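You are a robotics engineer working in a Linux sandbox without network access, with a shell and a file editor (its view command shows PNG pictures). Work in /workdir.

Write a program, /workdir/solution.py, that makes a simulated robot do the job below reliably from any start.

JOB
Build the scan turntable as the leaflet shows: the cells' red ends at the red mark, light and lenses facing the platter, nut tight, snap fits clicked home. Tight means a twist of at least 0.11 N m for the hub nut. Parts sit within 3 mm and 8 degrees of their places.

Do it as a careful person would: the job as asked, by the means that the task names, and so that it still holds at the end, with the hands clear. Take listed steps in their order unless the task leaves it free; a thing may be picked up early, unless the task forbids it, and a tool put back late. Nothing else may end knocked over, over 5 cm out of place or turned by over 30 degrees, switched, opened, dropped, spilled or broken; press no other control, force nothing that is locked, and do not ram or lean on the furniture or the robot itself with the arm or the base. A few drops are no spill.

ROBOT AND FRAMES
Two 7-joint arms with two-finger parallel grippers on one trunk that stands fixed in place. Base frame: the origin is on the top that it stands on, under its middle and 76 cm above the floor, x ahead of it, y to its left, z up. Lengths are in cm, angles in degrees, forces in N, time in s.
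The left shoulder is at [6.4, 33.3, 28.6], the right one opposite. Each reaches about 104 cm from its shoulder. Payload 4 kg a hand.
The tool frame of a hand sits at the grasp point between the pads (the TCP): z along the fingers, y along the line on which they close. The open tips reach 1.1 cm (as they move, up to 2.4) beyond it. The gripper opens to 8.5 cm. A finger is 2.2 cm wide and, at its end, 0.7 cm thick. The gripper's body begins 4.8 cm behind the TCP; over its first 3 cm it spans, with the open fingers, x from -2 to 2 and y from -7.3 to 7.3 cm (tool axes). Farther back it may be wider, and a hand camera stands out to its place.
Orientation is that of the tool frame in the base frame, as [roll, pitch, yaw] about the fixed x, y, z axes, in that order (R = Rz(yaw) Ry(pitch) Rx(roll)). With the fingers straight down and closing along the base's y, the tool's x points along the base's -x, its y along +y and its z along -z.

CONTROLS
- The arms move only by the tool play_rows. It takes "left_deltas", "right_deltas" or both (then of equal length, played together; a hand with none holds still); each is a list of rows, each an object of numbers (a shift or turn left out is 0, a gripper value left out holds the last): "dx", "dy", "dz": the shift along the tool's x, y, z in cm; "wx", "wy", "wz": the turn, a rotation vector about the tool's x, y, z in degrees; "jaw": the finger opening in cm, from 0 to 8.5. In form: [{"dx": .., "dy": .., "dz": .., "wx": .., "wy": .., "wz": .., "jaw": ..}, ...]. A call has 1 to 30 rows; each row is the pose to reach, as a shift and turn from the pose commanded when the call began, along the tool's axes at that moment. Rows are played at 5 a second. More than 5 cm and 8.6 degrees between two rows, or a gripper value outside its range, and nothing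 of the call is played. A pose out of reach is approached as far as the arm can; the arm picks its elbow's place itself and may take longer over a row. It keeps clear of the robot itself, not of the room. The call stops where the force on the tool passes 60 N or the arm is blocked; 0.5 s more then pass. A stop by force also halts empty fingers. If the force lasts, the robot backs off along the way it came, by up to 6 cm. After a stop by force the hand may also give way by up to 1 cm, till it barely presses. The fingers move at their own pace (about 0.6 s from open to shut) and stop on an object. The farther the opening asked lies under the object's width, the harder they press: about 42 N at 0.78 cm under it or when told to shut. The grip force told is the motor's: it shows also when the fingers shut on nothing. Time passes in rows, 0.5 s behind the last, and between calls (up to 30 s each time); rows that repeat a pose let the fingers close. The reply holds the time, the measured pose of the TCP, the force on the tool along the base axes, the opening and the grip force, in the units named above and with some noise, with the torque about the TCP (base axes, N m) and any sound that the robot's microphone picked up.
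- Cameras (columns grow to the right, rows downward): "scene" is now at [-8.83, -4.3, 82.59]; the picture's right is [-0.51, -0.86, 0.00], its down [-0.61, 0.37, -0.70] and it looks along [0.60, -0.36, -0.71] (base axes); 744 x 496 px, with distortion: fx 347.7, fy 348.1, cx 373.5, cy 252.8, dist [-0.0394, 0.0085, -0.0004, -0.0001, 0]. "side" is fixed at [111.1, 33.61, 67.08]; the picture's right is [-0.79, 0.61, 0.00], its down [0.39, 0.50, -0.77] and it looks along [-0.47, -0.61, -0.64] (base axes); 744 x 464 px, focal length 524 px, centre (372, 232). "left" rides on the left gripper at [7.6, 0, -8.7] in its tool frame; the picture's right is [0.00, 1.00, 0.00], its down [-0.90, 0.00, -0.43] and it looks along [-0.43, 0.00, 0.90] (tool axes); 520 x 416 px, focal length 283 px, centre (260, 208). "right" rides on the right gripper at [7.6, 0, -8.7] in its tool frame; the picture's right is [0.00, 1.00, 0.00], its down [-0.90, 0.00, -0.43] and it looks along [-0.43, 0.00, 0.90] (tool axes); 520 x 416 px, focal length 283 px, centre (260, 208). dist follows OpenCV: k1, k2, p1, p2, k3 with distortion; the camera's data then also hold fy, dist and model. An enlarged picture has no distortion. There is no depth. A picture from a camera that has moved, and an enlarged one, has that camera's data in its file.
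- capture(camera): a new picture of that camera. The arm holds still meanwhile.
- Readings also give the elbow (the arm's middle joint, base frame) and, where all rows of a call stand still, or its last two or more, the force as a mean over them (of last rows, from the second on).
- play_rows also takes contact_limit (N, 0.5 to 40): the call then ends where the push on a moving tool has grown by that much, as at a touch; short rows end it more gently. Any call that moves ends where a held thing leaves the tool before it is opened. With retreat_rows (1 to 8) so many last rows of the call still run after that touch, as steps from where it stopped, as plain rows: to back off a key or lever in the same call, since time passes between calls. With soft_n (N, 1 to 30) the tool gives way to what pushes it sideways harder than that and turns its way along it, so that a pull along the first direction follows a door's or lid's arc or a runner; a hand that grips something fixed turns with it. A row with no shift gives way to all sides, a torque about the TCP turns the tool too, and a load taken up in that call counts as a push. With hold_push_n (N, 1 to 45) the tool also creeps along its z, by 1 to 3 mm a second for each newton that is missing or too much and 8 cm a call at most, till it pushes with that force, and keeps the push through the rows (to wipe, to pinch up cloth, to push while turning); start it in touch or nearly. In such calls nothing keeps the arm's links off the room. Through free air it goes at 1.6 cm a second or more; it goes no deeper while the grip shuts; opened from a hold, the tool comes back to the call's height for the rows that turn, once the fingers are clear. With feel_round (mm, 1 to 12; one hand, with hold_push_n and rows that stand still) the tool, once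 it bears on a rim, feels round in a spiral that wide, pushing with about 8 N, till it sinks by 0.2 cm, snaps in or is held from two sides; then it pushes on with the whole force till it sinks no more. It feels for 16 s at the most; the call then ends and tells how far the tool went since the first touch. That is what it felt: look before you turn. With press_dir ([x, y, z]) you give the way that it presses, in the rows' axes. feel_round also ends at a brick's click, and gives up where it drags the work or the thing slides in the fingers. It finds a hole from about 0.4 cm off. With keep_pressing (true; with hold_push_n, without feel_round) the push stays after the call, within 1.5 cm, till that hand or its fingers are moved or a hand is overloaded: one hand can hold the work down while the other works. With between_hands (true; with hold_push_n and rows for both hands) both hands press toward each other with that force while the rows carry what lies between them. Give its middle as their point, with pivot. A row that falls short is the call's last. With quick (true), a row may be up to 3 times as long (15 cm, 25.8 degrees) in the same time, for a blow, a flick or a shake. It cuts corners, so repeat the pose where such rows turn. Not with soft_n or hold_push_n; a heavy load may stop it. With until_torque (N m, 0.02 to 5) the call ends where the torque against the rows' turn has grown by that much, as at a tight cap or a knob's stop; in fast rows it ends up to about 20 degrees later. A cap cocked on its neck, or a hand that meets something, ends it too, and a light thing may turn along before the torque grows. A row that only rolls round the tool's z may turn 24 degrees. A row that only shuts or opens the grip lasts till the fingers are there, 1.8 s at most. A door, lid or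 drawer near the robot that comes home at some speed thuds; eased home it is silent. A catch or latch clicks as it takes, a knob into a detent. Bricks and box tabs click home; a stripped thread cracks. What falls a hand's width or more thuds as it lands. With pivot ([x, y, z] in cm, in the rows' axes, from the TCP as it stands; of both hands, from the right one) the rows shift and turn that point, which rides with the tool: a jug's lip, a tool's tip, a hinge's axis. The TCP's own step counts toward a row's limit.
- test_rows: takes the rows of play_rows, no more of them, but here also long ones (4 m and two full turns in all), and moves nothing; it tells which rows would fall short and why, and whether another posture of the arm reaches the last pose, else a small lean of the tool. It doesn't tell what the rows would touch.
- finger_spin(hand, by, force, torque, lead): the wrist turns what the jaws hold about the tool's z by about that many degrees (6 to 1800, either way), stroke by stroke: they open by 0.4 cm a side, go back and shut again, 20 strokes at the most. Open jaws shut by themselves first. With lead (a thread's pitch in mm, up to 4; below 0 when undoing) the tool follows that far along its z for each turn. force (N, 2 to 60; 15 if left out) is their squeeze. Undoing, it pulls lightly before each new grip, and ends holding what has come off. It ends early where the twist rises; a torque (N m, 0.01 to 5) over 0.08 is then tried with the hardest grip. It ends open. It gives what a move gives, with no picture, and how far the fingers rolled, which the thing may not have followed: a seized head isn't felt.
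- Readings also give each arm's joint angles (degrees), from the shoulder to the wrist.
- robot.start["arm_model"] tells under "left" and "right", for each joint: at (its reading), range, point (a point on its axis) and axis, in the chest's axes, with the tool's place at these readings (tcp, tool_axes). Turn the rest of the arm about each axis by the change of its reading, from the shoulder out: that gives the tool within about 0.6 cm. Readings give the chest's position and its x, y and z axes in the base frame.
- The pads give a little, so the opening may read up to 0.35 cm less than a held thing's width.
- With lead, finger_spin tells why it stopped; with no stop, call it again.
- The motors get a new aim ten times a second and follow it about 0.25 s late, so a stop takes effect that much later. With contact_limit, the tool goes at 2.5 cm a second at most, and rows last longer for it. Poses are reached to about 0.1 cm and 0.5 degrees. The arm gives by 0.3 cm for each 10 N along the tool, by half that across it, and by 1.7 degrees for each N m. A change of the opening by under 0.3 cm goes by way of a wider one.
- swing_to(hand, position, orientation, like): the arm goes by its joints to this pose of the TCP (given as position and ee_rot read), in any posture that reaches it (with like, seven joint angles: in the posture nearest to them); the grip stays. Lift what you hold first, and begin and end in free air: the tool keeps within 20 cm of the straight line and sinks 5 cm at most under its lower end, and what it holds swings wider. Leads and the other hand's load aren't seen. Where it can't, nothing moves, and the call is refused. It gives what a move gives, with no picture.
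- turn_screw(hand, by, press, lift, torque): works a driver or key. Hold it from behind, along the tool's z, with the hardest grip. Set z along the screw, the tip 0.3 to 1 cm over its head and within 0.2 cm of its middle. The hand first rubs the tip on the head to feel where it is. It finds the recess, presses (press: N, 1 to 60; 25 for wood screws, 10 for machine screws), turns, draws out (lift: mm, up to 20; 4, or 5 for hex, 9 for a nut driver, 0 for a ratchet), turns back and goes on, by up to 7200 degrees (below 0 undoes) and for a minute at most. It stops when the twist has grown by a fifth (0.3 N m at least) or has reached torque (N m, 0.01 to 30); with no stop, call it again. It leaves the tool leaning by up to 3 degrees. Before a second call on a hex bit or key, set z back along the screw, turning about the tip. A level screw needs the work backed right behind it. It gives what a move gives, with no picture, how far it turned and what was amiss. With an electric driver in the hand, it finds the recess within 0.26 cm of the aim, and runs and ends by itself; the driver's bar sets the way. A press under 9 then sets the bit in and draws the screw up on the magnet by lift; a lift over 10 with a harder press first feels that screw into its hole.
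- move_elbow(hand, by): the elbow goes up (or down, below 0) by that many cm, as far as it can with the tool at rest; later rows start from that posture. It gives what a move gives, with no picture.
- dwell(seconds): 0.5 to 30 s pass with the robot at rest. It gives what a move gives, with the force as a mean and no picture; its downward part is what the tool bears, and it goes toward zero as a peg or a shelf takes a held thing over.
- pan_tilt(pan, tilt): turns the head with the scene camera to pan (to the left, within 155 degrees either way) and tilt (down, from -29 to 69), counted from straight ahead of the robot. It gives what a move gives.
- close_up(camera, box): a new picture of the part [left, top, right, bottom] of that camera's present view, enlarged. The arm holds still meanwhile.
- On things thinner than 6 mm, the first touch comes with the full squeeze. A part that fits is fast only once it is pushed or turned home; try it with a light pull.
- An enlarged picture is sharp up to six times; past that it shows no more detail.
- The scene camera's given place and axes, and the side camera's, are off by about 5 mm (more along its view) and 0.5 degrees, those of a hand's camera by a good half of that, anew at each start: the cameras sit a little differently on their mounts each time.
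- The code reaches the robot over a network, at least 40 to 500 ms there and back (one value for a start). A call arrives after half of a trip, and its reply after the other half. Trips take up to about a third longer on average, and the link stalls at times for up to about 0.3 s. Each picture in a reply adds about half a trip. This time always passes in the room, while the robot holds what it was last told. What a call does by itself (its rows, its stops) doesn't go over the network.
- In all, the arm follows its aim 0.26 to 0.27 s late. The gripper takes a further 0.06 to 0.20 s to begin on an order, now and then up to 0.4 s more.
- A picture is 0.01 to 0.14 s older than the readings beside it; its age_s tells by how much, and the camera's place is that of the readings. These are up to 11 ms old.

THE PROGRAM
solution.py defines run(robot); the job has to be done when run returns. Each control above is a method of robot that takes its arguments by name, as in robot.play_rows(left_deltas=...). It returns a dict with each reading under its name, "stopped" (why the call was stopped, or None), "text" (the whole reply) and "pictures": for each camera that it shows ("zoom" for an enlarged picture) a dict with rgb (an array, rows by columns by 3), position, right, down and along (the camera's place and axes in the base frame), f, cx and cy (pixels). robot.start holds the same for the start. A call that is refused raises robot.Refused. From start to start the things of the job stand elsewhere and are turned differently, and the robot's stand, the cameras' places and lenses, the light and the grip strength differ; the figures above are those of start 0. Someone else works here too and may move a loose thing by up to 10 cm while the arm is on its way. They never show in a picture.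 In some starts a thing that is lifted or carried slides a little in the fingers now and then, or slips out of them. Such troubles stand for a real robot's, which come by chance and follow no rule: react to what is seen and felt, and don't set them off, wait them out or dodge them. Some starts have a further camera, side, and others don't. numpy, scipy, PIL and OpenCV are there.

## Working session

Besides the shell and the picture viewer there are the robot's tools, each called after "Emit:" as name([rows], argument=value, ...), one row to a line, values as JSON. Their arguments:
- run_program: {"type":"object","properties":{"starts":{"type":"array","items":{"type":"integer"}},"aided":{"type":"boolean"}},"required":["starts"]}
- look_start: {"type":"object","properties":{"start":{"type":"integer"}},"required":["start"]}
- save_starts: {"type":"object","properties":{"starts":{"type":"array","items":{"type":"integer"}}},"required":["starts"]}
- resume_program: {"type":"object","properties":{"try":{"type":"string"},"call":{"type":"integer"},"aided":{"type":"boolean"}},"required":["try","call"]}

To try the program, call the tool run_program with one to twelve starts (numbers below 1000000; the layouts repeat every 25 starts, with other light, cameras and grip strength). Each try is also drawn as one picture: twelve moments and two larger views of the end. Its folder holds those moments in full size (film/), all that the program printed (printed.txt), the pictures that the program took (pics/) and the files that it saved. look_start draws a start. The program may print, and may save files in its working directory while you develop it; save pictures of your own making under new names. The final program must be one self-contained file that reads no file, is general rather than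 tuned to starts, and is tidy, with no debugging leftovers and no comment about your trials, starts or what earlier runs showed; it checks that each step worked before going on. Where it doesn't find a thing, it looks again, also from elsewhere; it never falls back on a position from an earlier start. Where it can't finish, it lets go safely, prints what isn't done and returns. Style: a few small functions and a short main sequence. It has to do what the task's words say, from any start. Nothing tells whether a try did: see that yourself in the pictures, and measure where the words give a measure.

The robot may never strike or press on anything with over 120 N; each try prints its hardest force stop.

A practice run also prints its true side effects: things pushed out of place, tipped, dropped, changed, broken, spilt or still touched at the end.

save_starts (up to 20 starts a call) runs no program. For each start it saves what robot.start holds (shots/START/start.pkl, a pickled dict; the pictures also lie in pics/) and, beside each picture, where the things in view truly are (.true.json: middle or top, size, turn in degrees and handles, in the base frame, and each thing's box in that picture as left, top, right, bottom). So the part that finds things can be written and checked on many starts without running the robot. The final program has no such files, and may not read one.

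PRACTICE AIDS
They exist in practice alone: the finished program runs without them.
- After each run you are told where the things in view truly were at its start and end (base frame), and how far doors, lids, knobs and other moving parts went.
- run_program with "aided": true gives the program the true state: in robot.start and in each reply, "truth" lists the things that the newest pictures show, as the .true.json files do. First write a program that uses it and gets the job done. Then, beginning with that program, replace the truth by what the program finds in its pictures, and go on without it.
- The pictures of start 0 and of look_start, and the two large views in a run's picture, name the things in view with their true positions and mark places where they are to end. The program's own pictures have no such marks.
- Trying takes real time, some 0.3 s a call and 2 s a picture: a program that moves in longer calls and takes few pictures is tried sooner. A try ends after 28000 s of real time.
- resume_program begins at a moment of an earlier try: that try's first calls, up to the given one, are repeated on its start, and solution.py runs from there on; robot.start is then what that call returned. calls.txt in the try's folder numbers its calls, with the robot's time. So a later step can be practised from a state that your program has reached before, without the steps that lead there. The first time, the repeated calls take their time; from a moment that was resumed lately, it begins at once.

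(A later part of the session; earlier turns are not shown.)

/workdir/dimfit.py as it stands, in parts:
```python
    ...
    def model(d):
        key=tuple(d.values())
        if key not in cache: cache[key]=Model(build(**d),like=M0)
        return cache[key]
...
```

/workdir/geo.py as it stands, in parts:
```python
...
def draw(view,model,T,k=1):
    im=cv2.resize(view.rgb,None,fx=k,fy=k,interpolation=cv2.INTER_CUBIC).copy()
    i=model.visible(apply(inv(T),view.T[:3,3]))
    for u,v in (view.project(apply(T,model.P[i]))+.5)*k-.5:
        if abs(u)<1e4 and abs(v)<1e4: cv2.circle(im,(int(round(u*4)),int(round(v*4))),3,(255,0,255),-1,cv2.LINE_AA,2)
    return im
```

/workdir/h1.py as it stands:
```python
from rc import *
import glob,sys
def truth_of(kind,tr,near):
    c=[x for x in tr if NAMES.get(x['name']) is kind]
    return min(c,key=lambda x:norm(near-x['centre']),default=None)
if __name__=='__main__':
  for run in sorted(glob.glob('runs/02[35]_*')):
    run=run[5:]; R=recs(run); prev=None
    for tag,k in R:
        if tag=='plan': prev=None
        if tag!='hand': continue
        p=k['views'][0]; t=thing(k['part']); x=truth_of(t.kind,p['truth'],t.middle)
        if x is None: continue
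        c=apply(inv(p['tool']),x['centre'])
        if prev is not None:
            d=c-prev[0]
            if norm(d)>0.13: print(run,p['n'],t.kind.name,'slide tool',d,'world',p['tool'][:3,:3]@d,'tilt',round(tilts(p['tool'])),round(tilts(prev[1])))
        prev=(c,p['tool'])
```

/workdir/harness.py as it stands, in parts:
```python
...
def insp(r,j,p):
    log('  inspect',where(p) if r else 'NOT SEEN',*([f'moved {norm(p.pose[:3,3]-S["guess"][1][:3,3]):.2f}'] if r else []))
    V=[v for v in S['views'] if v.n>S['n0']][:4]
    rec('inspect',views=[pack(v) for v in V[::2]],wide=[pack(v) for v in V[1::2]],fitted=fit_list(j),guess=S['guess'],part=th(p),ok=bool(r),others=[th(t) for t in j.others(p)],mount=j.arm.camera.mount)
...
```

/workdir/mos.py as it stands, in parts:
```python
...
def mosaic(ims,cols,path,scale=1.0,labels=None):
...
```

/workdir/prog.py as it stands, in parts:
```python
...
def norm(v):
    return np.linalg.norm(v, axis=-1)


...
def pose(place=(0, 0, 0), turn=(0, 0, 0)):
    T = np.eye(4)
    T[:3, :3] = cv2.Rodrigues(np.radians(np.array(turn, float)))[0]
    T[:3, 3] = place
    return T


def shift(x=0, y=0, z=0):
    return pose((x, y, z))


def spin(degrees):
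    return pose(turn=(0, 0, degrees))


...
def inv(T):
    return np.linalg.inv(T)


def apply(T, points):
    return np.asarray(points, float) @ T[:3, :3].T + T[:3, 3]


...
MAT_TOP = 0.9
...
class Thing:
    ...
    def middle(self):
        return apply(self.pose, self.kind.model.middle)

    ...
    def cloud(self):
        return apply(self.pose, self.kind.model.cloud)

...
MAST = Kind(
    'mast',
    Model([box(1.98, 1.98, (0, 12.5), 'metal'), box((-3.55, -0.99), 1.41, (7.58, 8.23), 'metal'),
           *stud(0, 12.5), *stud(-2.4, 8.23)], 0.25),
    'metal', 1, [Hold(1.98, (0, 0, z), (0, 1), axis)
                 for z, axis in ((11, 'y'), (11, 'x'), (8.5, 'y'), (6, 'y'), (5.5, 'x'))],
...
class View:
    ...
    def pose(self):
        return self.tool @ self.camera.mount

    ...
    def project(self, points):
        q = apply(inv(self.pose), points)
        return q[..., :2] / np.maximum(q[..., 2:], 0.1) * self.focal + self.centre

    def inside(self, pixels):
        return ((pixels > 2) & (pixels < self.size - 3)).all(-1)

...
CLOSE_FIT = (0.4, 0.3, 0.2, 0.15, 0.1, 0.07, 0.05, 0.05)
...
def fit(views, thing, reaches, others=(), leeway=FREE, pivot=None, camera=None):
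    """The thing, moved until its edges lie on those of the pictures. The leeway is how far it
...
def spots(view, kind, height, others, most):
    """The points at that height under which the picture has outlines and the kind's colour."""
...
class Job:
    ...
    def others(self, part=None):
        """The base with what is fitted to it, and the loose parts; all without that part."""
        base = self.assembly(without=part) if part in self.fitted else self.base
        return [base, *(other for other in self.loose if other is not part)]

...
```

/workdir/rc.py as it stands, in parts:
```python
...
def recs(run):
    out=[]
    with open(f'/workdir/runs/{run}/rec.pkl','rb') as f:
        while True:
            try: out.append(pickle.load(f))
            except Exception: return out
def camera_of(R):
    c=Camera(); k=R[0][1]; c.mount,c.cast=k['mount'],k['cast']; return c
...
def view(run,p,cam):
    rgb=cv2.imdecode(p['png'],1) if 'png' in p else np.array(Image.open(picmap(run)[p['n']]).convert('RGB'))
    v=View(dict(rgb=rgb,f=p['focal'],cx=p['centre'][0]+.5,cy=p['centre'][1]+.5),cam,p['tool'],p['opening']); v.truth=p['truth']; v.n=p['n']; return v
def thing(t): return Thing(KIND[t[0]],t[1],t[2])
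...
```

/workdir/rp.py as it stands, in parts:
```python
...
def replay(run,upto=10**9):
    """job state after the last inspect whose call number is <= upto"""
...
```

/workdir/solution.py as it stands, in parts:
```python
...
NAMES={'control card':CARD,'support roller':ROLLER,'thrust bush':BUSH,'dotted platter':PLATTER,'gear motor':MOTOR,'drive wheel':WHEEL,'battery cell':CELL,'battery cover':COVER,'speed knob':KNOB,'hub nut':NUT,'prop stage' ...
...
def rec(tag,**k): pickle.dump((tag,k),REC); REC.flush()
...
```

View /workdir/tmp.png

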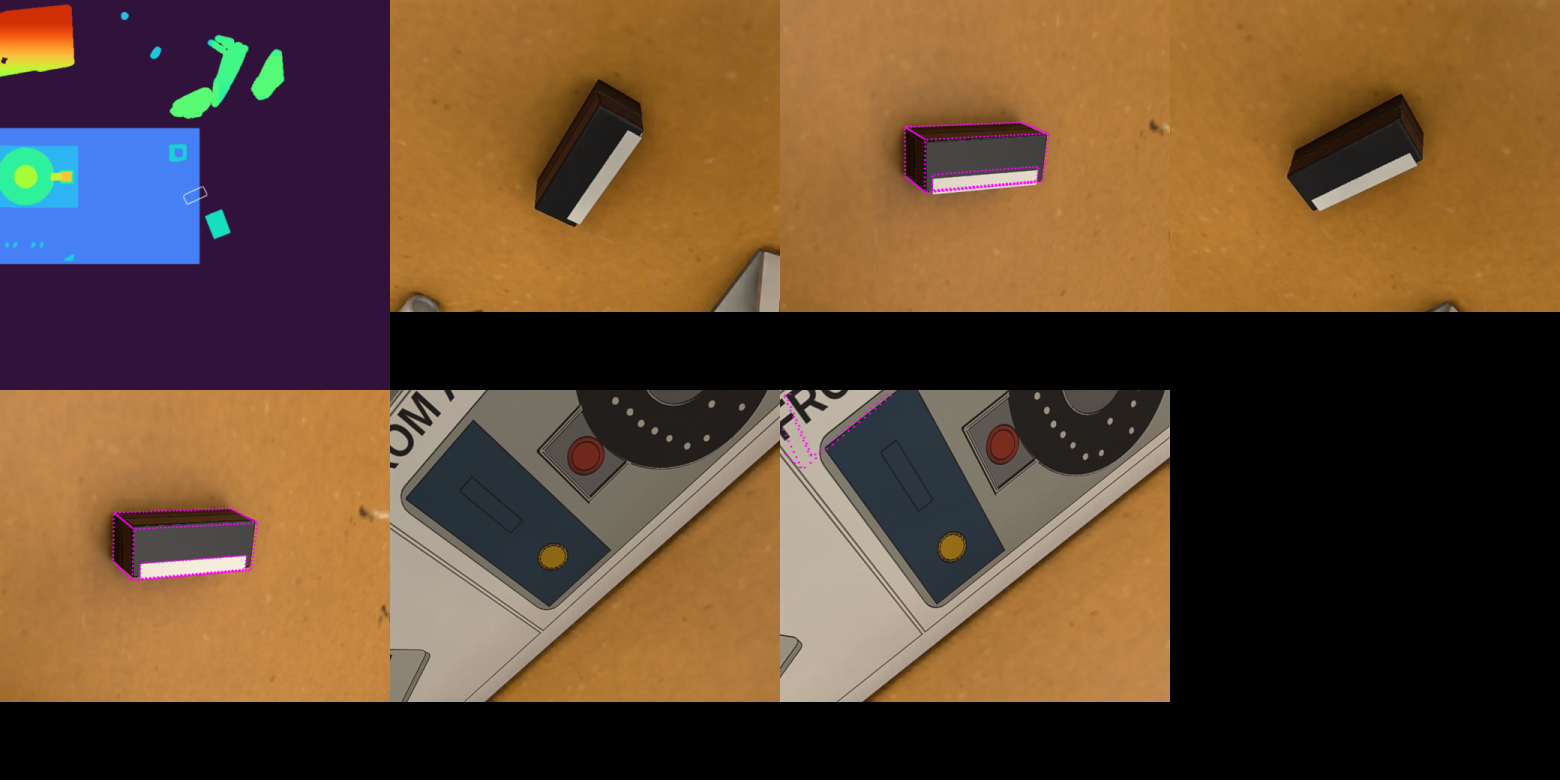

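```bash
cd /workdir && cat > t18.py <<'E'
from rp import *
run='034_start74'; R=recs(run); cam=camera_of(R); k=R[0][1]
V=[view(run,p,cam) for p in k['views']]; P=np.array([53.2,7.8,6.7])
j,p=replay(run,476)
vs=[v for v in V if v.inside(v.project(P))]; print(len(V),len(vs),[v.n for v in vs])
t=Thing(MAST,pose(P)@spin(1)@shift(*-MAST.model.middle))
for a in (0,180):
  t=Thing(MAST,pose(P)@spin(1+a)@shift(*-MAST.model.middle)); print([round(float(fit([v],t,CLOSE_FIT[:5],[],(1,1,.3,4,4,10)).score),2) for v in vs])
for v in vs: print(v.n,[np.round(norm((q-P)[:2]),1) for q in spots(v,MAST,MAT_TOP+MAST.model.middle[2],j.others(p),12)])
mosaic([v.rgb for v in vs[:6]]+[draw(v,[p]) for v in j.views[:2]],4,'tmp.png',scale=.75)
E
python t18.py
```

```text
19 2 [3, 27]
[0.65, 0.52]
[0.31, 0.26]
3 [np.float64(16.0), np.float64(20.0), np.float64(12.0), np.float64(45.3), np.float64(16.9), np.float64(20.0), np.float64(41.7), np.float64(20.0), np.float64(61.7), np.float64(41.1), np.float64(21.2), np.float64(44.0)]
27 [np.float64(19.8), np.float64(6.0), np.float64(18.8), np.float64(17.9), np.float64(25.6), np.float64(8.3), np.float64(1.6), np.float64(11.5), np.float64(12.6), np.float64(9.9), np.float64(25.6), np.float64(30.0)]
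```

View /workdir/tmp.png

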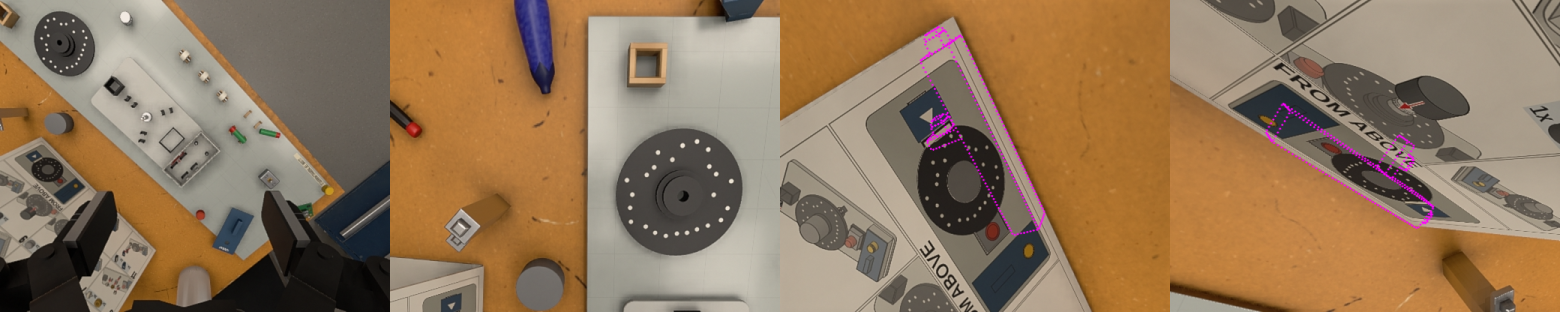

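```bash
cd /workdir && ls runs/*/rec.pkl | wc -l && du -sh runs && df -h . | tail -1 && cat > t19.py <<'E'
from rp import *
import glob
# gather the doubtful and a sample of the sure inspections
out=[]; rng=np.random.default_rng(0)
for f in sorted(glob.glob('runs/0[23]*/rec.pkl')):
    run=f.split('/')[1]
    if run<'029' or run[:3]=='031': continue
    R=recs(run); cam=camera_of(R); B=R[0][1]['base']
    for tag,k in R:
        if tag!='inspect' or not k['ok']: continue
        t=thing(k['part']); tr=[x for p in k['views'] for x in p['truth'] if NAMES.get(x['name']) is t.kind]
        e=min((norm(t.middle-x['centre']) for x in tr),default=-1)
        low=t.cloud[:,2].min()
        if t.score<.56 or e>.8 or low<.5 or rng.random()<.08:
            out.append(dict(run=run,k={a:b for a,b in k.items() if a!='wide'},mount=cam.mount,cast=cam.cast,err=e,rel=apply(inv(B),t.middle)))
pickle.dump(out,open('data/insp.pkl','wb')); print(len(out))
for o in out:
    if o['err']>.8 or (o['err']<0 and o['k']['part'][0]!='camera head'): print(o['run'],o['k']['views'][0]['n'],o['k']['part'][0],round(o['k']['part'][2],2),round(o['err'],1),o['rel'])
E
time python t19.py; ls -la data/insp.pkl
```

```text
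60
6.6G	runs
/dev/vda        252G  8.2G   73G  11% /
435
030_start118 533 mast 0.44 6.2 [-0.18 22.03  1.3 ]
030_start69 485 nut 0.46 5.3 [ 19.21 -17.66   0.81]
030_start69 491 nut 0.47 6.5 [ 16.79 -17.36   0.43]
033_start58 583 mast 0.57 1.8 [47.94 -0.69 -2.39]
033_start58 589 mast 0.69 1.8 [47.9  -0.67 -2.34]
034_start74 470 mast 0.48 14.0 [ 9.03 25.54 -1.12]
034_start74 482 mast 0.44 15.8 [ 6.68 25.44 -0.39]
034_start74 488 mast 0.5 15.9 [ 6.67 25.51 -0.68]
034_start74 498 mast 0.49 16.6 [ 6.85 27.99  9.83]
034_start74 504 mast 0.55 16.5 [ 6.27 28.58  4.73]
034_start74 523 mast 0.42 17.9 [ 6.3  31.14  2.2 ]
034_start74 652 mast 0.46 12.8 [ 8.84 23.33  1.53]
034_start74 677 mast 0.45 13.8 [ 9.28 25.58 -1.11]
034_start74 685 mast 0.48 13.4 [ 9.4  27.94  4.82]
034_start74 695 mast 0.41 14.2 [ 8.32 26.41  1.19]
034_start74 703 mast 0.43 13.4 [ 8.61 26.1   4.86]
034_start74 713 mast 0.45 15.4 [ 6.57 26.42  3.58]
034_start74 721 mast 0.45 14.9 [ 6.91 25.39  6.24]
034_start74 744 mast 0.44 14.5 [ 8.55 28.54  4.95]
034_start74 799 mast 0.45 12.7 [ 9.14 25.6   4.67]
034_start74 832 mast 0.46 14.0 [ 8.69 27.65  5.67]
034_start74 838 mast 0.45 14.2 [ 8.65 25.34 -0.83]
034_start74 848 mast 0.43 14.2 [ 8.61 25.36 -0.68]
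034_start74 857 mast 0.51 14.0 [ 8.6  25.26 -0.37]
034_start74 869 mast 0.47 13.8 [ 8.2  24.11  0.7 ]
034_start74 878 mast 0.47 13.9 [ 8.14 24.26  0.68]
034_start74 888 mast 0.46 13.5 [ 8.36 25.16  2.35]
034_start74 896 mast 0.44 12.9 [ 9.51 24.91  0.24]
034_start74 913 mast 0.53 13.4 [ 9.11 27.04  6.24]
034_start74 921 mast 0.53 14.5 [ 8.64 25.58 -1.46]
034_start74 931 mast 0.44 13.5 [ 9.22 26.02  8.8 ]
034_start74 938 mast 0.48 14.6 [ 8.32 26.01 -0.41]
034_start74 955 mast 0.47 14.9 [ 7.28 24.6   0.28]
034_start86 592 light 0.48 26.0 [-3.56 25.07  9.44]
034_start86 701 light 0.42 14.3 [ 5.87 26.69 -0.08]
034_start86 712 light 0.44 38.4 [-4.15 -3.35  3.02]
034_start86 760 light 0.49 38.6 [-4.45 -3.56  1.29]
034_start86 832 light 0.42 16.2 [ 4.11 25.69  1.23]
034_start86 850 light 0.44 19.5 [ 0.64 25.73  0.04]
034_start86 859 light 0.53 38.2 [-4.7  -2.82  1.76]
034_start86 875 light 0.55 38.8 [-4.59 -3.7   1.34]
034_start86 885 light 0.61 38.8 [-4.56 -3.75  1.39]
034_start86 920 light 0.45 38.4 [-3.71 -3.97  1.61]
034_start86 938 light 0.46 38.0 [-4.11 -3.14  1.1 ]
034_start86 946 light 0.49 38.7 [-4.12 -3.96  1.38]
034_start86 956 light 0.42 38.3 [-4.11 -3.45  1.93]
034_start86 963 light 0.58 39.0 [-4.57 -4.02  1.02]
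034_start86 973 light 0.43 38.2 [-3.82 -3.57  1.78]
034_start86 980 light 0.52 39.0 [-4.59 -4.01  1.1 ]
034_start86 990 light 0.65 38.0 [-4.19 -3.02  1.74]
-rw-r--r-- 1 agent agent 221400122 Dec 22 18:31 data/insp.pkl
real	0m11.141s
user	0m1.828s
sys	0m2.582s
```

```bash
cd /workdir && cat dev.json && wc -l src/*.py && cat src/c_vision.py
```

```text
{}
  230 src/a_geometry.py
  199 src/b_kit.py
  380 src/c_vision.py
  263 src/d_bench.py
  197 src/e_arm.py
  211 src/f_plan.py
  422 src/g_job.py
 1902 total
# ---------------------------------------------------------------- seeing

MOUNT = pose((7.6, 0, -8.7), (0, -25.5, 0)) @ spin(90)
BINS = 8

# For each colour: its hue (log red/green, log blue/green), the spread of both, and the span of
# its brightness beside that of the picture's light places.
COLOURS = {'red': ((0.95, -0.27), (0.25, 0.25), (0, 9)),
           'green': ((-0.62, -0.38), (0.22, 0.22), (0, 9)),
           'blue': ((-0.22, 0.26), (0.14, 0.14), (0, 9)),
           'yellow': ((0.18, -1.0), (0.12, 0.45), (0, 9)),
           'wood': ((0.35, -0.68), (0.12, 0.24), (0, 9)),
           'mat': ((-0.03, -0.02), (0.13, 0.16), (0, 9)),
           'pale': ((0.02, -0.03), (0.1, 0.15), (0.6, 9)),
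           'grey': ((0.02, 0), (0.1, 0.15), (0.2, 9)),
           'black': ((0.02, 0), (0.15, 0.2), (0, 0.62)),
           'metal': ((0.12, -0.2), (0.2, 0.4), (0, 9)),
           'hole': ((0, 0), (9, 9), (0, 9))}


def tip(opening):
    """How far the finger tips reach beyond the tool's centre."""
    return np.interp(opening, (0, 1.5, 2.5, 4, 6, 8.5), (2.39, 2.43, 2.4, 2.23, 1.88, 1.08))


@functools.lru_cache(None)
def fingers(opening):
    """The fingers as they stand in the camera's way, in the tool's frame."""
    end, pad = tip(opening) + 0.1, opening / 2
    link = Solid(rectangle(3.9, (0.5, 6.2), -7), rectangle(3.9, (pad, pad + 2), end - 5), 'black')
    finger = [box(2.3, (pad - 0.08, pad + 0.8), (end - 4, end), 'black'),
              box(2.4, (pad - 0.08, pad + 1.5), (end - 5.5, end - 1.9), 'black'), link]
    return Kind('fingers', Model(finger + moved(finger, spin(180)), 3), 'black', 2)


def hue(rgb):
    light = np.log(np.asarray(rgb, np.float32) + 6)
    return light[..., ::2] - light[..., 1:2]


class Camera:
    """A hand camera: its place on the tool, and how it shows a neutral grey."""

    def __init__(self):
        self.mount, self.cast = MOUNT, np.zeros(2, np.float32)


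class View:
    """A picture, with the pose of the tool that took it."""

    def __init__(self, picture, camera, tool, opening):
        self.rgb, self.focal = picture['rgb'], picture['f']
        self.centre = np.array([picture['cx'], picture['cy']]) - 0.5
        self.size = np.array(self.rgb.shape[1::-1])
        self.camera, self.tool = camera, tool
        self.fingers = Thing(fingers(round(opening, 1)), tool)
        self.level = float(np.percentile(self.rgb[::8, ::8].mean(2), 85))

    @property
    def pose(self):
        return self.tool @ self.camera.mount

    @property
    def eye(self):
        return self.pose[:3, 3]

    def project(self, points):
        q = apply(inv(self.pose), points)
        return q[..., :2] / np.maximum(q[..., 2:], 0.1) * self.focal + self.centre

    def inside(self, pixels):
        return ((pixels > 2) & (pixels < self.size - 3)).all(-1)

    def scale(self, point):
        """Pixels to the cm at that point."""
        return self.focal / max(apply(inv(self.pose), point)[2], 1)

    def ground(self, pixels, height):
        """Where the rays through these pixels come down to that height."""
        rays = np.insert((pixels - self.centre) / self.focal, 2, 1, -1) @ self.pose[:3, :3].T
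        return self.eye + rays * (height - self.eye[2]) / np.minimum(rays[..., 2:], -0.05)

    def shows(self, points, others=()):
        """Which points lie in the picture, behind neither the fingers nor other things."""
        shown = self.inside(self.project(points))
        for thing in (self.fingers, *others):
            model, rays = thing.kind.model, unit(points - self.eye)
            near = shown & (norm(np.cross(thing.middle - self.eye, rays)) < model.radius)
            if near.any():
                back = inv(thing.pose)
                shown[near] = ~model.hides(apply(back, points[near]), apply(back, self.eye))
        return shown

    def covered(self, things, margin):
        """The mask of the pixels that these things or the fingers cover."""
        mask = np.zeros(self.rgb.shape[:2], np.uint8)
        for thing in (self.fingers, *things):
            model, rim = thing.kind.model, 1 + int(2 * margin * min(self.scale(thing.middle), 50))
            corners = apply(thing.pose, model.corners)
            ahead, pixels = (corners - self.eye) @ self.pose[:3, 2] > 0.1, self.project(corners)
            if self.inside(pixels).any() or ahead.all() and self.inside(pixels.mean(0)):
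                for i in np.split(np.arange(len(corners)), model.first_corner[1:]):
                    outline = cv2.convexHull(np.int32(pixels[i].clip(-9000, 9000)))
                    cv2.fillConvexPoly(mask, outline, 1)
                    cv2.polylines(mask, [outline], True, 1, rim)
        return mask

    @functools.lru_cache(8)
    def outlines(self, thing):
        """The mask of the pixels on which the edges of a thing are to be expected."""
        model, mask = thing.kind.model, np.zeros(self.rgb.shape[:2], np.uint8)
        i = model.edges_seen(apply(inv(thing.pose), self.eye), len(model.points))
        pieces = model.along * model.length[:, None]
        ends = model.points[i, None] + pieces[i, None] * [[-0.5], [0.5]]
        strokes = np.int32(np.round(self.project(apply(thing.pose, ends))).clip(-9000, 9000))
        thickness = 2 + int(0.1 * min(self.scale(thing.middle), 60))
        return cv2.polylines(mask, strokes, False, 1, thickness)

    def open_at(self, pixels, things, margin=0.3):
        """Which of these pixels lie in the picture, and not on the fingers or these things."""
        return self.inside(pixels) & (sample(self.covered(things, margin), pixels) == 0)

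    def likeness(self, rgb, colour):
        """From 0 to 1, how well these pixel values fit that colour."""
        middle, spread, (low, high) = np.float32(COLOURS[colour])
        off = (hue(rgb) - self.camera.cast - middle) / spread
        light = np.asarray(rgb, np.float32).mean(-1) / self.level
        return (np.exp(-(off ** 2).sum(-1) / 4)
                * np.clip(1 + 5 * np.minimum(light - low, high - light), 0, 1))


def sample(image, pixels):
    flat = pixels.reshape(-1, pixels.shape[-2], 2).astype(np.float32)
    found = cv2.remap(image, flat, None, cv2.INTER_LINEAR, borderMode=cv2.BORDER_REPLICATE)
    return found.reshape(pixels.shape[:-1] + image.shape[2:])


def contours(rgb):
    """For each pixel, how surely an edge runs there, and twice the angle across it."""
    light = np.log(np.asarray(rgb, np.float32) + 25)
    x, y = (cv2.Sobel(light, -1, *order, scale=0.125) for order in ((1, 0), (0, 1)))
    cos, sin = (x * x - y * y).mean(2), (2 * x * y).mean(2)
    strength = np.hypot(cos, sin)
    return strength / (strength + 0.03 ** 2), np.arctan2(sin, cos)


class Patch:
    """A square of a view round a point, at a set scale, as maps to match a model against."""

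    def __init__(self, view, model, point, half, scale, others):
        self.view, self.model, self.zoom = view, model, scale / view.scale(point)
        self.corner = view.project(point) - half * scale / self.zoom
        steps = np.arange(int(2 * half * scale)) / self.zoom
        pixels = np.dstack(np.meshgrid(steps, steps)) + self.corner
        rgb = sample(cv2.GaussianBlur(view.rgb, (0, 0), max(0.6, 0.6 / self.zoom)), pixels)
        blind = ~view.open_at(pixels, others, 0)
        sure, across = contours(rgb)
        facing = [sure * np.maximum(np.cos(across - 2 * np.pi * k / BINS), 0) ** 2
                  for k in range(BINS)]
        edges = [cv2.GaussianBlur(cv2.dilate(f, np.ones((3, 3))), (0, 0), 0.8) for f in facing]
        self.edges = np.where(blind, 0.25, edges - 0.3 * cv2.blur(sure, (7, 7)))
        self.colours = np.where(blind, 0.6, [view.likeness(rgb, name) for name in model.palette])

    def place(self, points):
        return (self.view.project(points) - self.corner) * self.zoom

    def scores(self, T, reach):
        """How well the model fits, from the pose T shifted by up to so many pixels each way."""
        model, eye = self.model, apply(inv(T), self.view.eye)
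        edge, face = model.edges_seen(eye, 80), model.surface_seen(eye, 30)
        at = self.place(apply(T, model.points[edge]))
        along = self.place(apply(T, model.points[edge] + 0.05 * model.along[edge])) - at
        bins = np.round(np.arctan2(along[:, 0], -along[:, 1]) / np.pi * BINS).astype(int) % BINS
        colour = slid(self.colours, model.colours[face], self.place(apply(T, model.surface[face])),
                      np.ones(len(face)), reach)
        return (0.2 + 0.8 * colour) * slid(self.edges, bins, at, model.length[edge] * norm(along),
                                           reach)


def slid(maps, layers, places, weights, reach):
    """The weighted mean of the maps at these places, for each shift of them all within reach."""
    windows = sliding_window_view(maps, (2 * reach + 1,) * 2, axis=(1, 2))
    u, v = np.clip(np.round(places).astype(int) - reach, 0, windows.shape[1] - 1).T
    return np.tensordot(np.float32(weights / max(weights.sum(), 1e-9)), windows[layers, v, u], 1)


@functools.lru_cache(None)
def turns_of(kind, ways=1, lean=0):
    """Orientations that cover a kind's first ways of lying, leaning by up to so many degrees."""
    step, rests = 18 if lean else 12, kind.rests[:ways]
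    leans = [np.eye(4)] + [spin(a) @ pitch(tilt) @ spin(-a) for tilt in range(18, lean + 1, 18)
                           for a in np.arange(0, 360, 20 / np.sin(np.radians(min(tilt, 170))))]
    turns = np.array([tilt @ spin(a) @ rest for tilt in leans for rest in rests
                      for a in range(0, 360, step)])
    marks = np.c_[turns[:, :3, 2], turns[:, :3, 0] * (kind.folds < ROUND)]
    twin, keep = marks * [1, 1, 1, *[1 - 2 * (kind.folds == 2)] * 3], np.ones(len(turns), bool)
    for i in range(len(turns)):
        if keep[i]:
            alike = np.minimum(norm(marks[i + 1:] - marks[i]), norm(twin[i + 1:] - marks[i]))
            keep[i + 1:] &= alike > np.radians(0.8 * step)
    return turns[keep]


def search(views, kind, turns, point, reach, heights, others=(), count=3):
    """The best few poses within reach of a point, with the lowest corner at one of the heights."""
    model = kind.model
    scale, level = min(28 / model.radius, 12), np.mean(heights)
    half = 1.3 * (model.radius + 1.4 * reach + np.ptp(heights) / 2) + 3 / scale
    steps = np.arange(-int(reach * scale), int(reach * scale) + 1) / scale
    shifts = np.stack(np.meshgrid(steps, steps, heights - level), -1).reshape(-1, 3)
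    patches = [Patch(view, model, point, half, scale, others) for view in views]
    moves = [np.round(p.place(point + shifts) - p.place(point)).astype(int) for p in patches]
    reaches = [min(abs(move).max(), int(half * scale) - 2) for move in moves]
    cells = [np.clip(move + far, 0, 2 * far) @ [1, 2 * far + 1]
             for move, far in zip(moves, reaches)]
    found = []
    for turn in turns:
        low = apply(turn, model.points)[:, 2].min() - apply(turn, model.middle)[2]
        T = placed(turn, [*point[:2], level - low]) @ shift(*-model.middle)
        total = sum(patch.scores(T, far).ravel()[cell]
                    for patch, far, cell in zip(patches, reaches, cells)) / len(views)
        found.append(Thing(kind, pose(shifts[total.argmax()]) @ T, total.max()))
    distinct = []
    for thing in sorted(found, key=lambda thing: -thing.score):
        if len(distinct) < count and all(misfit(thing, other.pose)[1] > 25 for other in distinct):
            distinct.append(thing)
    return distinct


def likenesses(kind, T):
    """All the poses in which a part looks as it does in T; a round one has its y level first."""
    if kind.folds == ROUND:
        T = T @ spin(np.degrees(np.arctan2(T[2, 1], T[2, 0])))
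    return np.array([T @ spin(360 * k / kind.folds) for k in range(kind.folds)])


def upset(kind, T):
    """By how many degrees a part in the pose T is tipped from the way it sits in the build."""
    return abs(angle(T[:3, 2], UP) - angle(kind.rests[0][:3, 2], UP))


def mistakes(thing):
    """The orientations that a thing's own may easily have been taken for."""
    turns = (0,) if thing.kind.folds == ROUND else (0, 90, 180, 270)
    return [thing.pose @ pitch(flip) @ spin(turn) for flip in (0, 180) for turn in turns]


def misfit(thing, T):
    """How far, in cm and degrees, a thing is from the pose T, its symmetry allowed for."""
    kind, step = thing.kind, inv(T) @ thing.pose
    if kind.folds == ROUND:
        turn = angle(step[:3, 2], UP)
        turn = min(turn, 180 - turn) if kind is ROLLER else turn
    else:
        turn = min(norm(rotvec(step @ spin(180 * k))) for k in range(kind.folds))
    return norm(thing.middle - apply(T, kind.model.middle)), turn


def match(view, thing, reach, others):
    """For the edge points in view: where they are, the direction across the edge, how far
    that way the picture shows an edge, how clearly, and the length that each stands for."""
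    model, T = thing.kind.model, thing.pose
    i = model.edges_seen(apply(inv(T), view.eye), 600)
    i = i[view.shows(apply(T, model.points[i]), others)]
    points = apply(T, model.points[i])
    if not len(i):
        return points, points, *np.zeros((3, 0))
    at, scale = view.project(points), view.scale(points.mean(0))
    along = view.project(apply(T, model.points[i] + 0.02 * model.along[i])) - at
    length, along = model.length[i] * np.minimum(norm(along) / (0.02 * scale), 1), unit(along)
    across = np.c_[-along[:, 1], along[:, 0]]
    grain = max(1, view.focal / 700)
    wide = max(1.5 * grain, reach * scale)
    steps = np.arange(-int(3 * wide / grain) - 3, int(3 * wide / grain) + 4) * grain / 2
    smooth = cv2.GaussianBlur(view.rgb.astype(np.float32), (0, 0), 0.8 * grain)
    profile = np.log(25 + sum(sample(smooth, (at + k * grain * along)[:, None]
                                     + steps[:, None] * across[:, None]) for k in (-2, 0, 2)) / 3)
    slope = norm(np.gradient(profile, axis=1)) * 2 / np.sqrt(3)
    inner = slope[:, 1:-1]
    peaks = (inner >= slope[:, :-2]) & (inner > slope[:, 2:])
    j = np.argmax(peaks * np.sqrt(inner) * np.exp(-(steps[1:-1] / wide) ** 2 / 2), 1) + 1
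    a, b, c = (slope[np.arange(len(j)), j + k] for k in (-1, 0, 1))
    off = steps[j] + np.clip((a - c) / np.minimum(a - 2 * b + c, -1e-9), -1, 1) * grain / 4
    normals = np.c_[across, -(across * (at - view.centre)).sum(1) / view.focal]
    depth = apply(inv(view.pose), points)[:, 2]
    return (points, normals @ view.pose[:3, :3].T, off * depth / view.focal,
            b * b / (b * b + 0.02 ** 2), length)


FREE = (1, 1, 1, 20, 20, 20)
LEVEL = (1, 1, 1, 0.01, 0.01, 5)
FLAT = (1, 1, 0.001, 0.01, 0.01, 3)
CLOSE_FIT = (0.4, 0.3, 0.2, 0.15, 0.1, 0.07, 0.05, 0.05)
WIDE_FIT = (0.8, 0.6, *CLOSE_FIT)


def fit(views, thing, reaches, others=(), leeway=FREE, pivot=None, camera=None):
    """The thing, moved until its edges lie on those of the pictures. The leeway is how far it
    may plausibly shift, and turn about its middle or a pivot. A given camera is set right too."""
    frame, moved_by = pose(thing.middle if pivot is None else pivot), np.zeros(12)
    leeway = np.r_[leeway, [0.3] * 3 + [0.5] * 3 if camera else [1e-4] * 6]
    first, mount = inv(frame) @ thing.pose, camera and camera.mount
    thing = Thing(thing.kind, thing.pose)
    for reach in reaches:
        normal, right = np.diag(leeway ** -2.0), -moved_by / leeway ** 2
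        for view in views:
            points, across, off, clear, length = match(view, thing, reach, others)
            rows = [np.c_[across @ F[:3, :3], np.radians(np.cross(points - F[:3, 3], across))
                          @ F[:3, :3]] for F in (frame, view.pose)]
            rows = np.c_[rows[0], -rows[1]]
            weights = clear * length / (1 + (2 * off / reach) ** 2) / 0.03 ** 2
            normal, right = normal + rows.T * weights @ rows, right + rows.T * weights @ off
        moved_by += np.linalg.solve(normal, right)
        thing.pose = frame @ pose(moved_by[:3], moved_by[3:6]) @ first
        if camera:
            camera.mount = mount @ pose(moved_by[6:9], moved_by[9:])
    thing.score = np.mean([agreement(view, thing, others) for view in views])
    return thing


def levelled(thing):
    """The thing, tipped the least way that lets it stand or lie level."""
    axes = likenesses(thing.kind, thing.pose)[0, :3, :3].T
    upmost = max([*axes, *-axes], key=lambda axis: axis[2])
    return Thing(thing.kind, thing.turned(swing(upmost, UP)))


def fit_resting(views, guess, others):
    """The best fit from a guess; a level one unless the pictures clearly speak against it."""
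    free = fit(views, guess, CLOSE_FIT, others)
    level = fit(views, levelled(free), CLOSE_FIT[2:], others, LEVEL)
    best = level if level.score > free.score - 0.02 else free
    if best.kind is BUSH and upset(BUSH, best.pose) > 90:
        best.pose = best.pose @ shift(z=1) @ pitch(180)
    return best


def agreement(view, thing, others=()):
    """From 0 to 1, how well a picture bears out the thing's edges and colours."""
    model, near = thing.kind.model, max(0.06, 1.2 / view.scale(thing.middle))
    _, _, off, clear, length = match(view, thing, near, others)
    face = model.surface_seen(apply(inv(thing.pose), view.eye), 100)
    face = face[view.shows(apply(thing.pose, model.surface[face]), others)]
    if length.sum() < 1 or not len(face):
        return 0
    rgb = sample(view.rgb, view.project(apply(thing.pose, model.surface[face])))
    colour = np.choose(model.colours[face], [view.likeness(rgb, c) for c in model.palette]).mean()
    return np.average(clear * np.exp(-(off / near) ** 2 / 2), weights=length) * (0.2 + 0.8 * colour)


def novelty(views, thing, base):
    """The share of a thing's edges that do not lie where the base shows edges of its own."""
    model, fresh = thing.kind.model, [[True]]
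    for view in views:
        i = model.edges_seen(apply(inv(thing.pose), view.eye), 200)
        points = apply(thing.pose, model.points[i])
        fresh.append((sample(view.outlines(base), view.project(points)) == 0)[view.shows(points)])
    return np.concatenate(fresh).mean()


def colour_cast(views, base):
    """The hue in which the views show the plate of the base, which is a neutral grey."""
    plate = apply(base.pose, [(x, y, 0) for x in range(-9, 11) for y in (-6, 6)])
    return np.median(np.vstack([hue(sample(view.rgb, view.project(plate)))[view.shows(plate)]
                                for view in views]), axis=0)


def spots(view, kind, height, others, most):
    """The points at that height under which the picture has outlines and the kind's colour."""
    size = np.sort(np.ptp(kind.model.cloud, axis=0))[1] * view.scale(view.ground(view.size / 2, 0))
    rgb = cv2.GaussianBlur(view.rgb, (0, 0), 1)[::2, ::2]
    free = 1 - view.covered(others, 0.3)[::2, ::2]
    sure, across = contours(rgb)
    layers = sure, sure * np.cos(across), sure * np.sin(across), view.likeness(rgb, kind.colour)
    total, cos, sin, colour = (ndimage.gaussian_filter(ndimage.uniform_filter(
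        layer * free, int(0.6 * size)), size / 12) for layer in layers)
    hope = np.sqrt(np.maximum(total - np.hypot(cos, sin), 0)) * colour * free
    v, u = np.nonzero((hope == ndimage.maximum_filter(hope, int(size / 3) + 3)) & (hope > 0.025))
    best = np.argsort(-hope[v, u])[:most]
    return view.ground(2.0 * np.c_[u[best], v[best]], height)
```

```bash
cd /workdir && cat src/d_bench.py
```

```text
# ---------------------------------------------------------------- the bench

GRID = 0.125
BENCH_CORNER, BENCH_CELLS = np.array([-72.0, -40.0]), (720, 1152)


def grown(grid, cm):
    size = 2 * int(round(cm / GRID)) + 1
    shape = cv2.MORPH_ELLIPSE if cm < 1.5 else cv2.MORPH_RECT
    return cv2.dilate(grid, cv2.getStructuringElement(shape, (size, size)))


def opened(mask, cm):
    return grown(1 - grown(np.uint8(~mask), cm / 2), cm / 2) > 0


def depth_in(mask):
    """For each cell of the mask, the distance to its border."""
    return cv2.distanceTransform(np.uint8(mask), cv2.DIST_L2, 3) * GRID


def stretch(wood, seen, column):
    """The columns round a given one in which most of what was seen is not wood."""
    runs = ndimage.label(wood.sum(0) < 0.5 * seen.sum(0))[0]
    return runs == runs[column]


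class Bench:
    """Maps of the bench round the base: where the mat lies, and where unknown things stand."""

    def __init__(self, base, views, pillars):
        self.frame, self.pillars = placed(base.pose, base.pose[:3, 3] * [1, 1, 0]), pillars
        seen, wood = np.zeros((2, *BENCH_CELLS), bool)
        for view in views:
            window, pixels, rgb = self.plan_view(view)
            shown = view.open_at(pixels, [])
            seen[window] |= shown
            wood[window] |= shown & (view.likeness(rgb, 'wood') > 0.6)
        outline = cv2.convexHull(cv2.findNonZero(np.uint8(opened(wood, 0.7))))
        self.table = cv2.fillConvexPoly(np.zeros(BENCH_CELLS, np.uint8), outline, 1)
        seen, (row, column) = seen & (self.table > 0), self.cells(base.middle)
        rows = self.cells(base.cloud)[0]
        for _ in range(2):
            columns = stretch(wood[rows], seen[rows], column)
            rows = stretch(wood[:, columns].T, seen[:, columns].T, row)
        self.mat = np.outer(rows, columns)
        self.clutter, self.seen = np.zeros((2, *BENCH_CELLS), bool)
        self.note(views, [base])

    def cells(self, points):
        """The rows and columns of the maps that lie under these points."""
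        at = np.round((apply(inv(self.frame), points)[..., :2] - BENCH_CORNER) / GRID).astype(int)
        return at[..., 1].clip(0, BENCH_CELLS[0] - 1), at[..., 0].clip(0, BENCH_CELLS[1] - 1)

    def places(self, rows, columns):
        x, y = BENCH_CORNER
        return apply(self.frame, np.stack([x + GRID * columns, y + GRID * rows,
                                           MAT_TOP + 0 * rows], -1))

    def floor(self, point):
        return MAT_TOP * self.mat[self.cells(point)]

    def plan_view(self, view):
        """The window of the maps that a view takes in, the pixels of its cells, their colours."""
        corners = view.ground(view.size * [[0, 0], [0, 1], [1, 0], [1, 1]], MAT_TOP)
        window = tuple(slice(i.min(), i.max() + 1) for i in self.cells(corners))
        pixels = view.project(self.places(*np.mgrid[window]))
        blur = max(0.8, 0.06 * view.scale(corners.mean(0)))
        return window, pixels, sample(cv2.GaussianBlur(view.rgb, (0, 0), blur), pixels)

    def note(self, views, things):
        """Maps anew what these views show: clutter stands where none of them shows bare ground."""
        framed, seen, bare = np.zeros((3, *BENCH_CELLS), bool)
        on_mat, on_table = depth_in(~self.mat) < 0.8, depth_in(self.mat) < 0.8
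        for view in views:
            window, pixels, rgb = self.plan_view(view)
            shown = view.open_at(pixels, things + self.pillars)
            framed[window] |= view.inside(pixels)
            seen[window] |= shown
            bare[window] |= shown & (on_mat[window] & (view.likeness(rgb, 'mat') > 0.5)
                                     | on_table[window] & (view.likeness(rgb, 'wood') > 0.5))
        odd = seen & ~bare & (depth_in(self.table) > 1.5)
        odd = np.where(on_table, opened(odd, 1.2), opened(odd, 0.25))
        taken = functools.reduce(self.stamp, things, np.zeros(BENCH_CELLS, np.float32))
        self.clutter[seen], self.seen = odd[seen], self.seen | seen
        self.clutter[(grown(taken, 0.25) > 0) | (grown(taken, 2) > 0) & framed & ~seen] = False

    def stamp(self, heights, thing):
        """Raises a height map by the solids of a thing."""
        for solid in thing.kind.model.solids:
            corners = apply(thing.pose, np.vstack([solid.lower, solid.upper]))
            rows, columns = self.cells(corners)
            window = heights[rows.min():rows.max() + 1, columns.min():columns.max() + 1]
            outline = cv2.convexHull(np.int32(np.c_[columns - columns.min(), rows - rows.min()]))
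            np.maximum(window, cv2.fillConvexPoly(np.zeros_like(window), outline,
                                                  corners[:, 2].max()), out=window)
        return heights

    def bulky(self):
        """The mask of the clutter that is too large to be a part."""
        labels = ndimage.label(self.clutter)[0]
        return self.clutter & (np.bincount(labels.ravel())[labels] * GRID ** 2 > 200)

    def clutter_heights(self):
        """Unknown things are taken to be about as high as they are wide. Bulky ones, such as
        the leaflet's stand, are taken to rise steeply away from the mat."""
        high = grown(1 + 2 * depth_in(self.clutter), 4) * self.clutter
        bulky, away = self.bulky(), depth_in(~self.mat)
        if bulky.any():
            stand = bulky | ~self.seen & (grown(np.uint8(bulky), 8) > 0)
            high = np.maximum(high, stand * (1 + 1.7 * (away - away[bulky].min())))
        return np.float32(MAT_TOP * self.mat + np.minimum(high, 28))

    def terrain(self, things, least=0):
        heights = functools.reduce(self.stamp, (*things, *self.pillars), self.clutter_heights())
        return Terrain(self, heights, least)


class Terrain:
    """The height of everything on the bench, with a narrow and a wide margin round it."""

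    def __init__(self, bench, heights, least):
        self.bench, self.narrow = bench, grown(heights, 0.125)
        self.wide = np.maximum(grown(heights, 1.25), least)

    def above(self, points, wide=True):
        """By how much the lowest of these points clears what is under it."""
        heights = self.wide if wide else self.narrow
        return (points[..., 2] - heights[self.bench.cells(points)]).min(-1)

    def height(self, point):
        return self.wide[self.bench.cells(point)]

    def free_places(self, room):
        """Places on the mat or the table with so much bare room round them."""
        bench = self.bench
        bare = bench.seen & (self.narrow < MAT_TOP + 0.1)
        free = np.maximum(depth_in(bare & bench.mat), depth_in(bare & ~bench.mat & bench.table) - 1)
        places = bench.places(*(16 * i for i in np.nonzero(free[::16, ::16] > room)))
        return np.c_[places[:, :2], bench.floor(places)]


def shares(views, thing, others):
    """How much of the thing each view shows."""
    return np.array([view.shows(thing.cloud[::9], others).mean() for view in views])


def sunk(thing, bench, others):
    """Whether a thing reaches into the bench, or deep into one of the others."""
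    points = thing.cloud[::5]
    return (points[:, 2].min() < bench.floor(points).min() - 0.4
            or any(other.kind.model.holds(apply(inv(other.pose), points), margin).mean() > share
                   for other in others for margin, share in ((0.1, 0.5), (-0.3, 0.12))))


def screened(thing, others, direction):
    """Whether much of a thing has one of the others before it, in that direction."""
    points, eye = thing.cloud[::9], thing.middle + 100 * direction
    return any(other.kind.model.hides(*(apply(inv(other.pose), p) for p in (points, eye))).mean()
               > 0.35 for other in others)


def merit(thing):
    """A thing's score, less a little if it would have had to topple over."""
    return thing.score * (1 - 0.15 * (upset(thing.kind, thing.pose) > 60))


def recognise(views, bench, guess, others, top):
    """The pose that a part near the guess, and not higher than top, has in close views of it.
    The first of the others is the base, whose edges must not be taken for the part's."""
    def credible(thing):
        return not sunk(thing, bench, others) and novelty(views, thing, others[0]) > 0.56

    kind, best = guess.kind, fit_resting(views, guess, others)
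    distance, turn = misfit(best, guess.pose)
    best.score *= distance < 1 and turn < 12 and best.cloud[:, 2].min() > -0.5 or credible(best)
    heights = np.arange(bench.floor(guess.cloud).min(), min(top, 15) + 0.6, 0.3)
    for enough, *ways in ((1, 1, 0), (0.55, len(kind.rests), 36), (0.45, 1, 180)):
        if best.score < enough:
            guesses = search(views, kind, [*mistakes(best), *turns_of(kind, *ways)], guess.middle,
                             2, heights)
            fits = [fit_resting(views, guess, others) for guess in guesses]
            best = max([best, *filter(credible, fits)], key=merit)
    gap = best.cloud[:, 2].min() - bench.floor(best.middle)
    return Thing(kind, shift(z=-gap * (abs(gap) < 0.21)) @ best.pose, best.score)


def apart(views, thing, others):
    """Whether a thing stands clear of the others, and is not just a second reading of one."""
    return (not screened(thing, others, -UP)
            and (shares(views, thing, others) >= 0.6 * shares(views, thing, []) - 0.1).all())


def best_first(things):
    return sorted(things, key=lambda thing: -thing.score)


def sightings(views, bench, kind, known, thorough, lift=0):
    """Poses in which a part of this kind may be at rest, so far above the bench."""
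    lean = 36 if kind.model.radius < 2 else 18 if len(kind.rests) == 1 else 0
    turns = turns_of(kind, len(kind.rests), lean) if thorough else turns_of(kind)
    on_table, bulky, found, things = grown(bench.table, 0.5), bench.bulky(), [], []
    height = MAT_TOP + lift + kind.model.middle[2]
    for view in views:
        for point in spots(view, kind, height, known, 12 if lift else 6):
            if on_table[bench.cells(point)]:
                found += search([view], kind, turns, point, 1.2 + 0.5 * kind.model.radius,
                                [bench.floor(point) + lift], known, count=2)
    for thing in best_first(found)[:24 if lift else 12]:
        shown = shares(views, thing, known)
        if shown.sum() > 0.7:
            thing = fit(list(itertools.compress(views, shown > 0.5 * shown.max())), thing,
                        CLOSE_FIT[:5], known, (1, 1, 0.3, 4, 4, 10))
            cell = bench.cells(thing.middle)
            thing.score = merit(thing) * on_table[cell] * (1 - 0.4 * bulky[cell])
            things.append(thing)
    return things


def foremost(things, count):
    """So many of the best things, each in a place of its own."""
    things = best_first(thing for thing in things if thing.score > 0.25)
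    return [thing for i, thing in enumerate(things)
            if all(norm(thing.middle - better.middle) > 2 for better in things[:i])][:count]


def whereabouts(views, bench, kind, others):
    """The likeliest few poses of a part, on the bench or on the base: the first of the others."""
    base = others[0]
    on_base = [replace(thing, score=thing.score * novelty([view], thing, base))
               for view in itertools.compress(views, shares(views, base, []) > 0.2)
               for thing in sightings([view], bench, kind, others[1:], True, lift=2.5)
               if screened(thing, [base], -UP)]
    on_bench = sightings(views, bench, kind, others, True)
    return best_first(foremost(on_bench, 3) + foremost(on_base, 2))


def spot_base(views, kind):
    """The base, as one of the views shows it, or None."""
    guesses = [fit([view], guess, (1, 0.7, 0.5, 0.3, 0.2, 0.2), leeway=FLAT)
               for view in views for point in spots(view, BASE, 2, [], 8)
               for guess in search([view], kind, turns_of(BASE), point, 8, [MAT_TOP], count=1)]
    return max((guess for guess in guesses if guess.score > 0.42), key=merit, default=None)


def identify(views, bench, parts, base):
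    """Finds these parts on the bench, the large and plain ones first."""
    found, doubtful = [], []

    def adopt(candidates, least):
        for thing in best_first(candidates):
            part = next((p for p in parts if p.kind is thing.kind and p not in found), None)
            if part and thing.score > least and apart(views, thing, found):
                part.pose, part.score = thing.pose, thing.score
                found.append(part)

    for thorough in (False, True):
        wanted = dict.fromkeys(part.kind for part in parts if part not in found)
        for kind in sorted(wanted, key=lambda kind: -kind.model.radius):
            candidates = sightings(views, bench, kind, [base, *found], thorough)
            adopt(candidates, 0.6)
            doubtful += candidates
    adopt(doubtful, 0.3)
```

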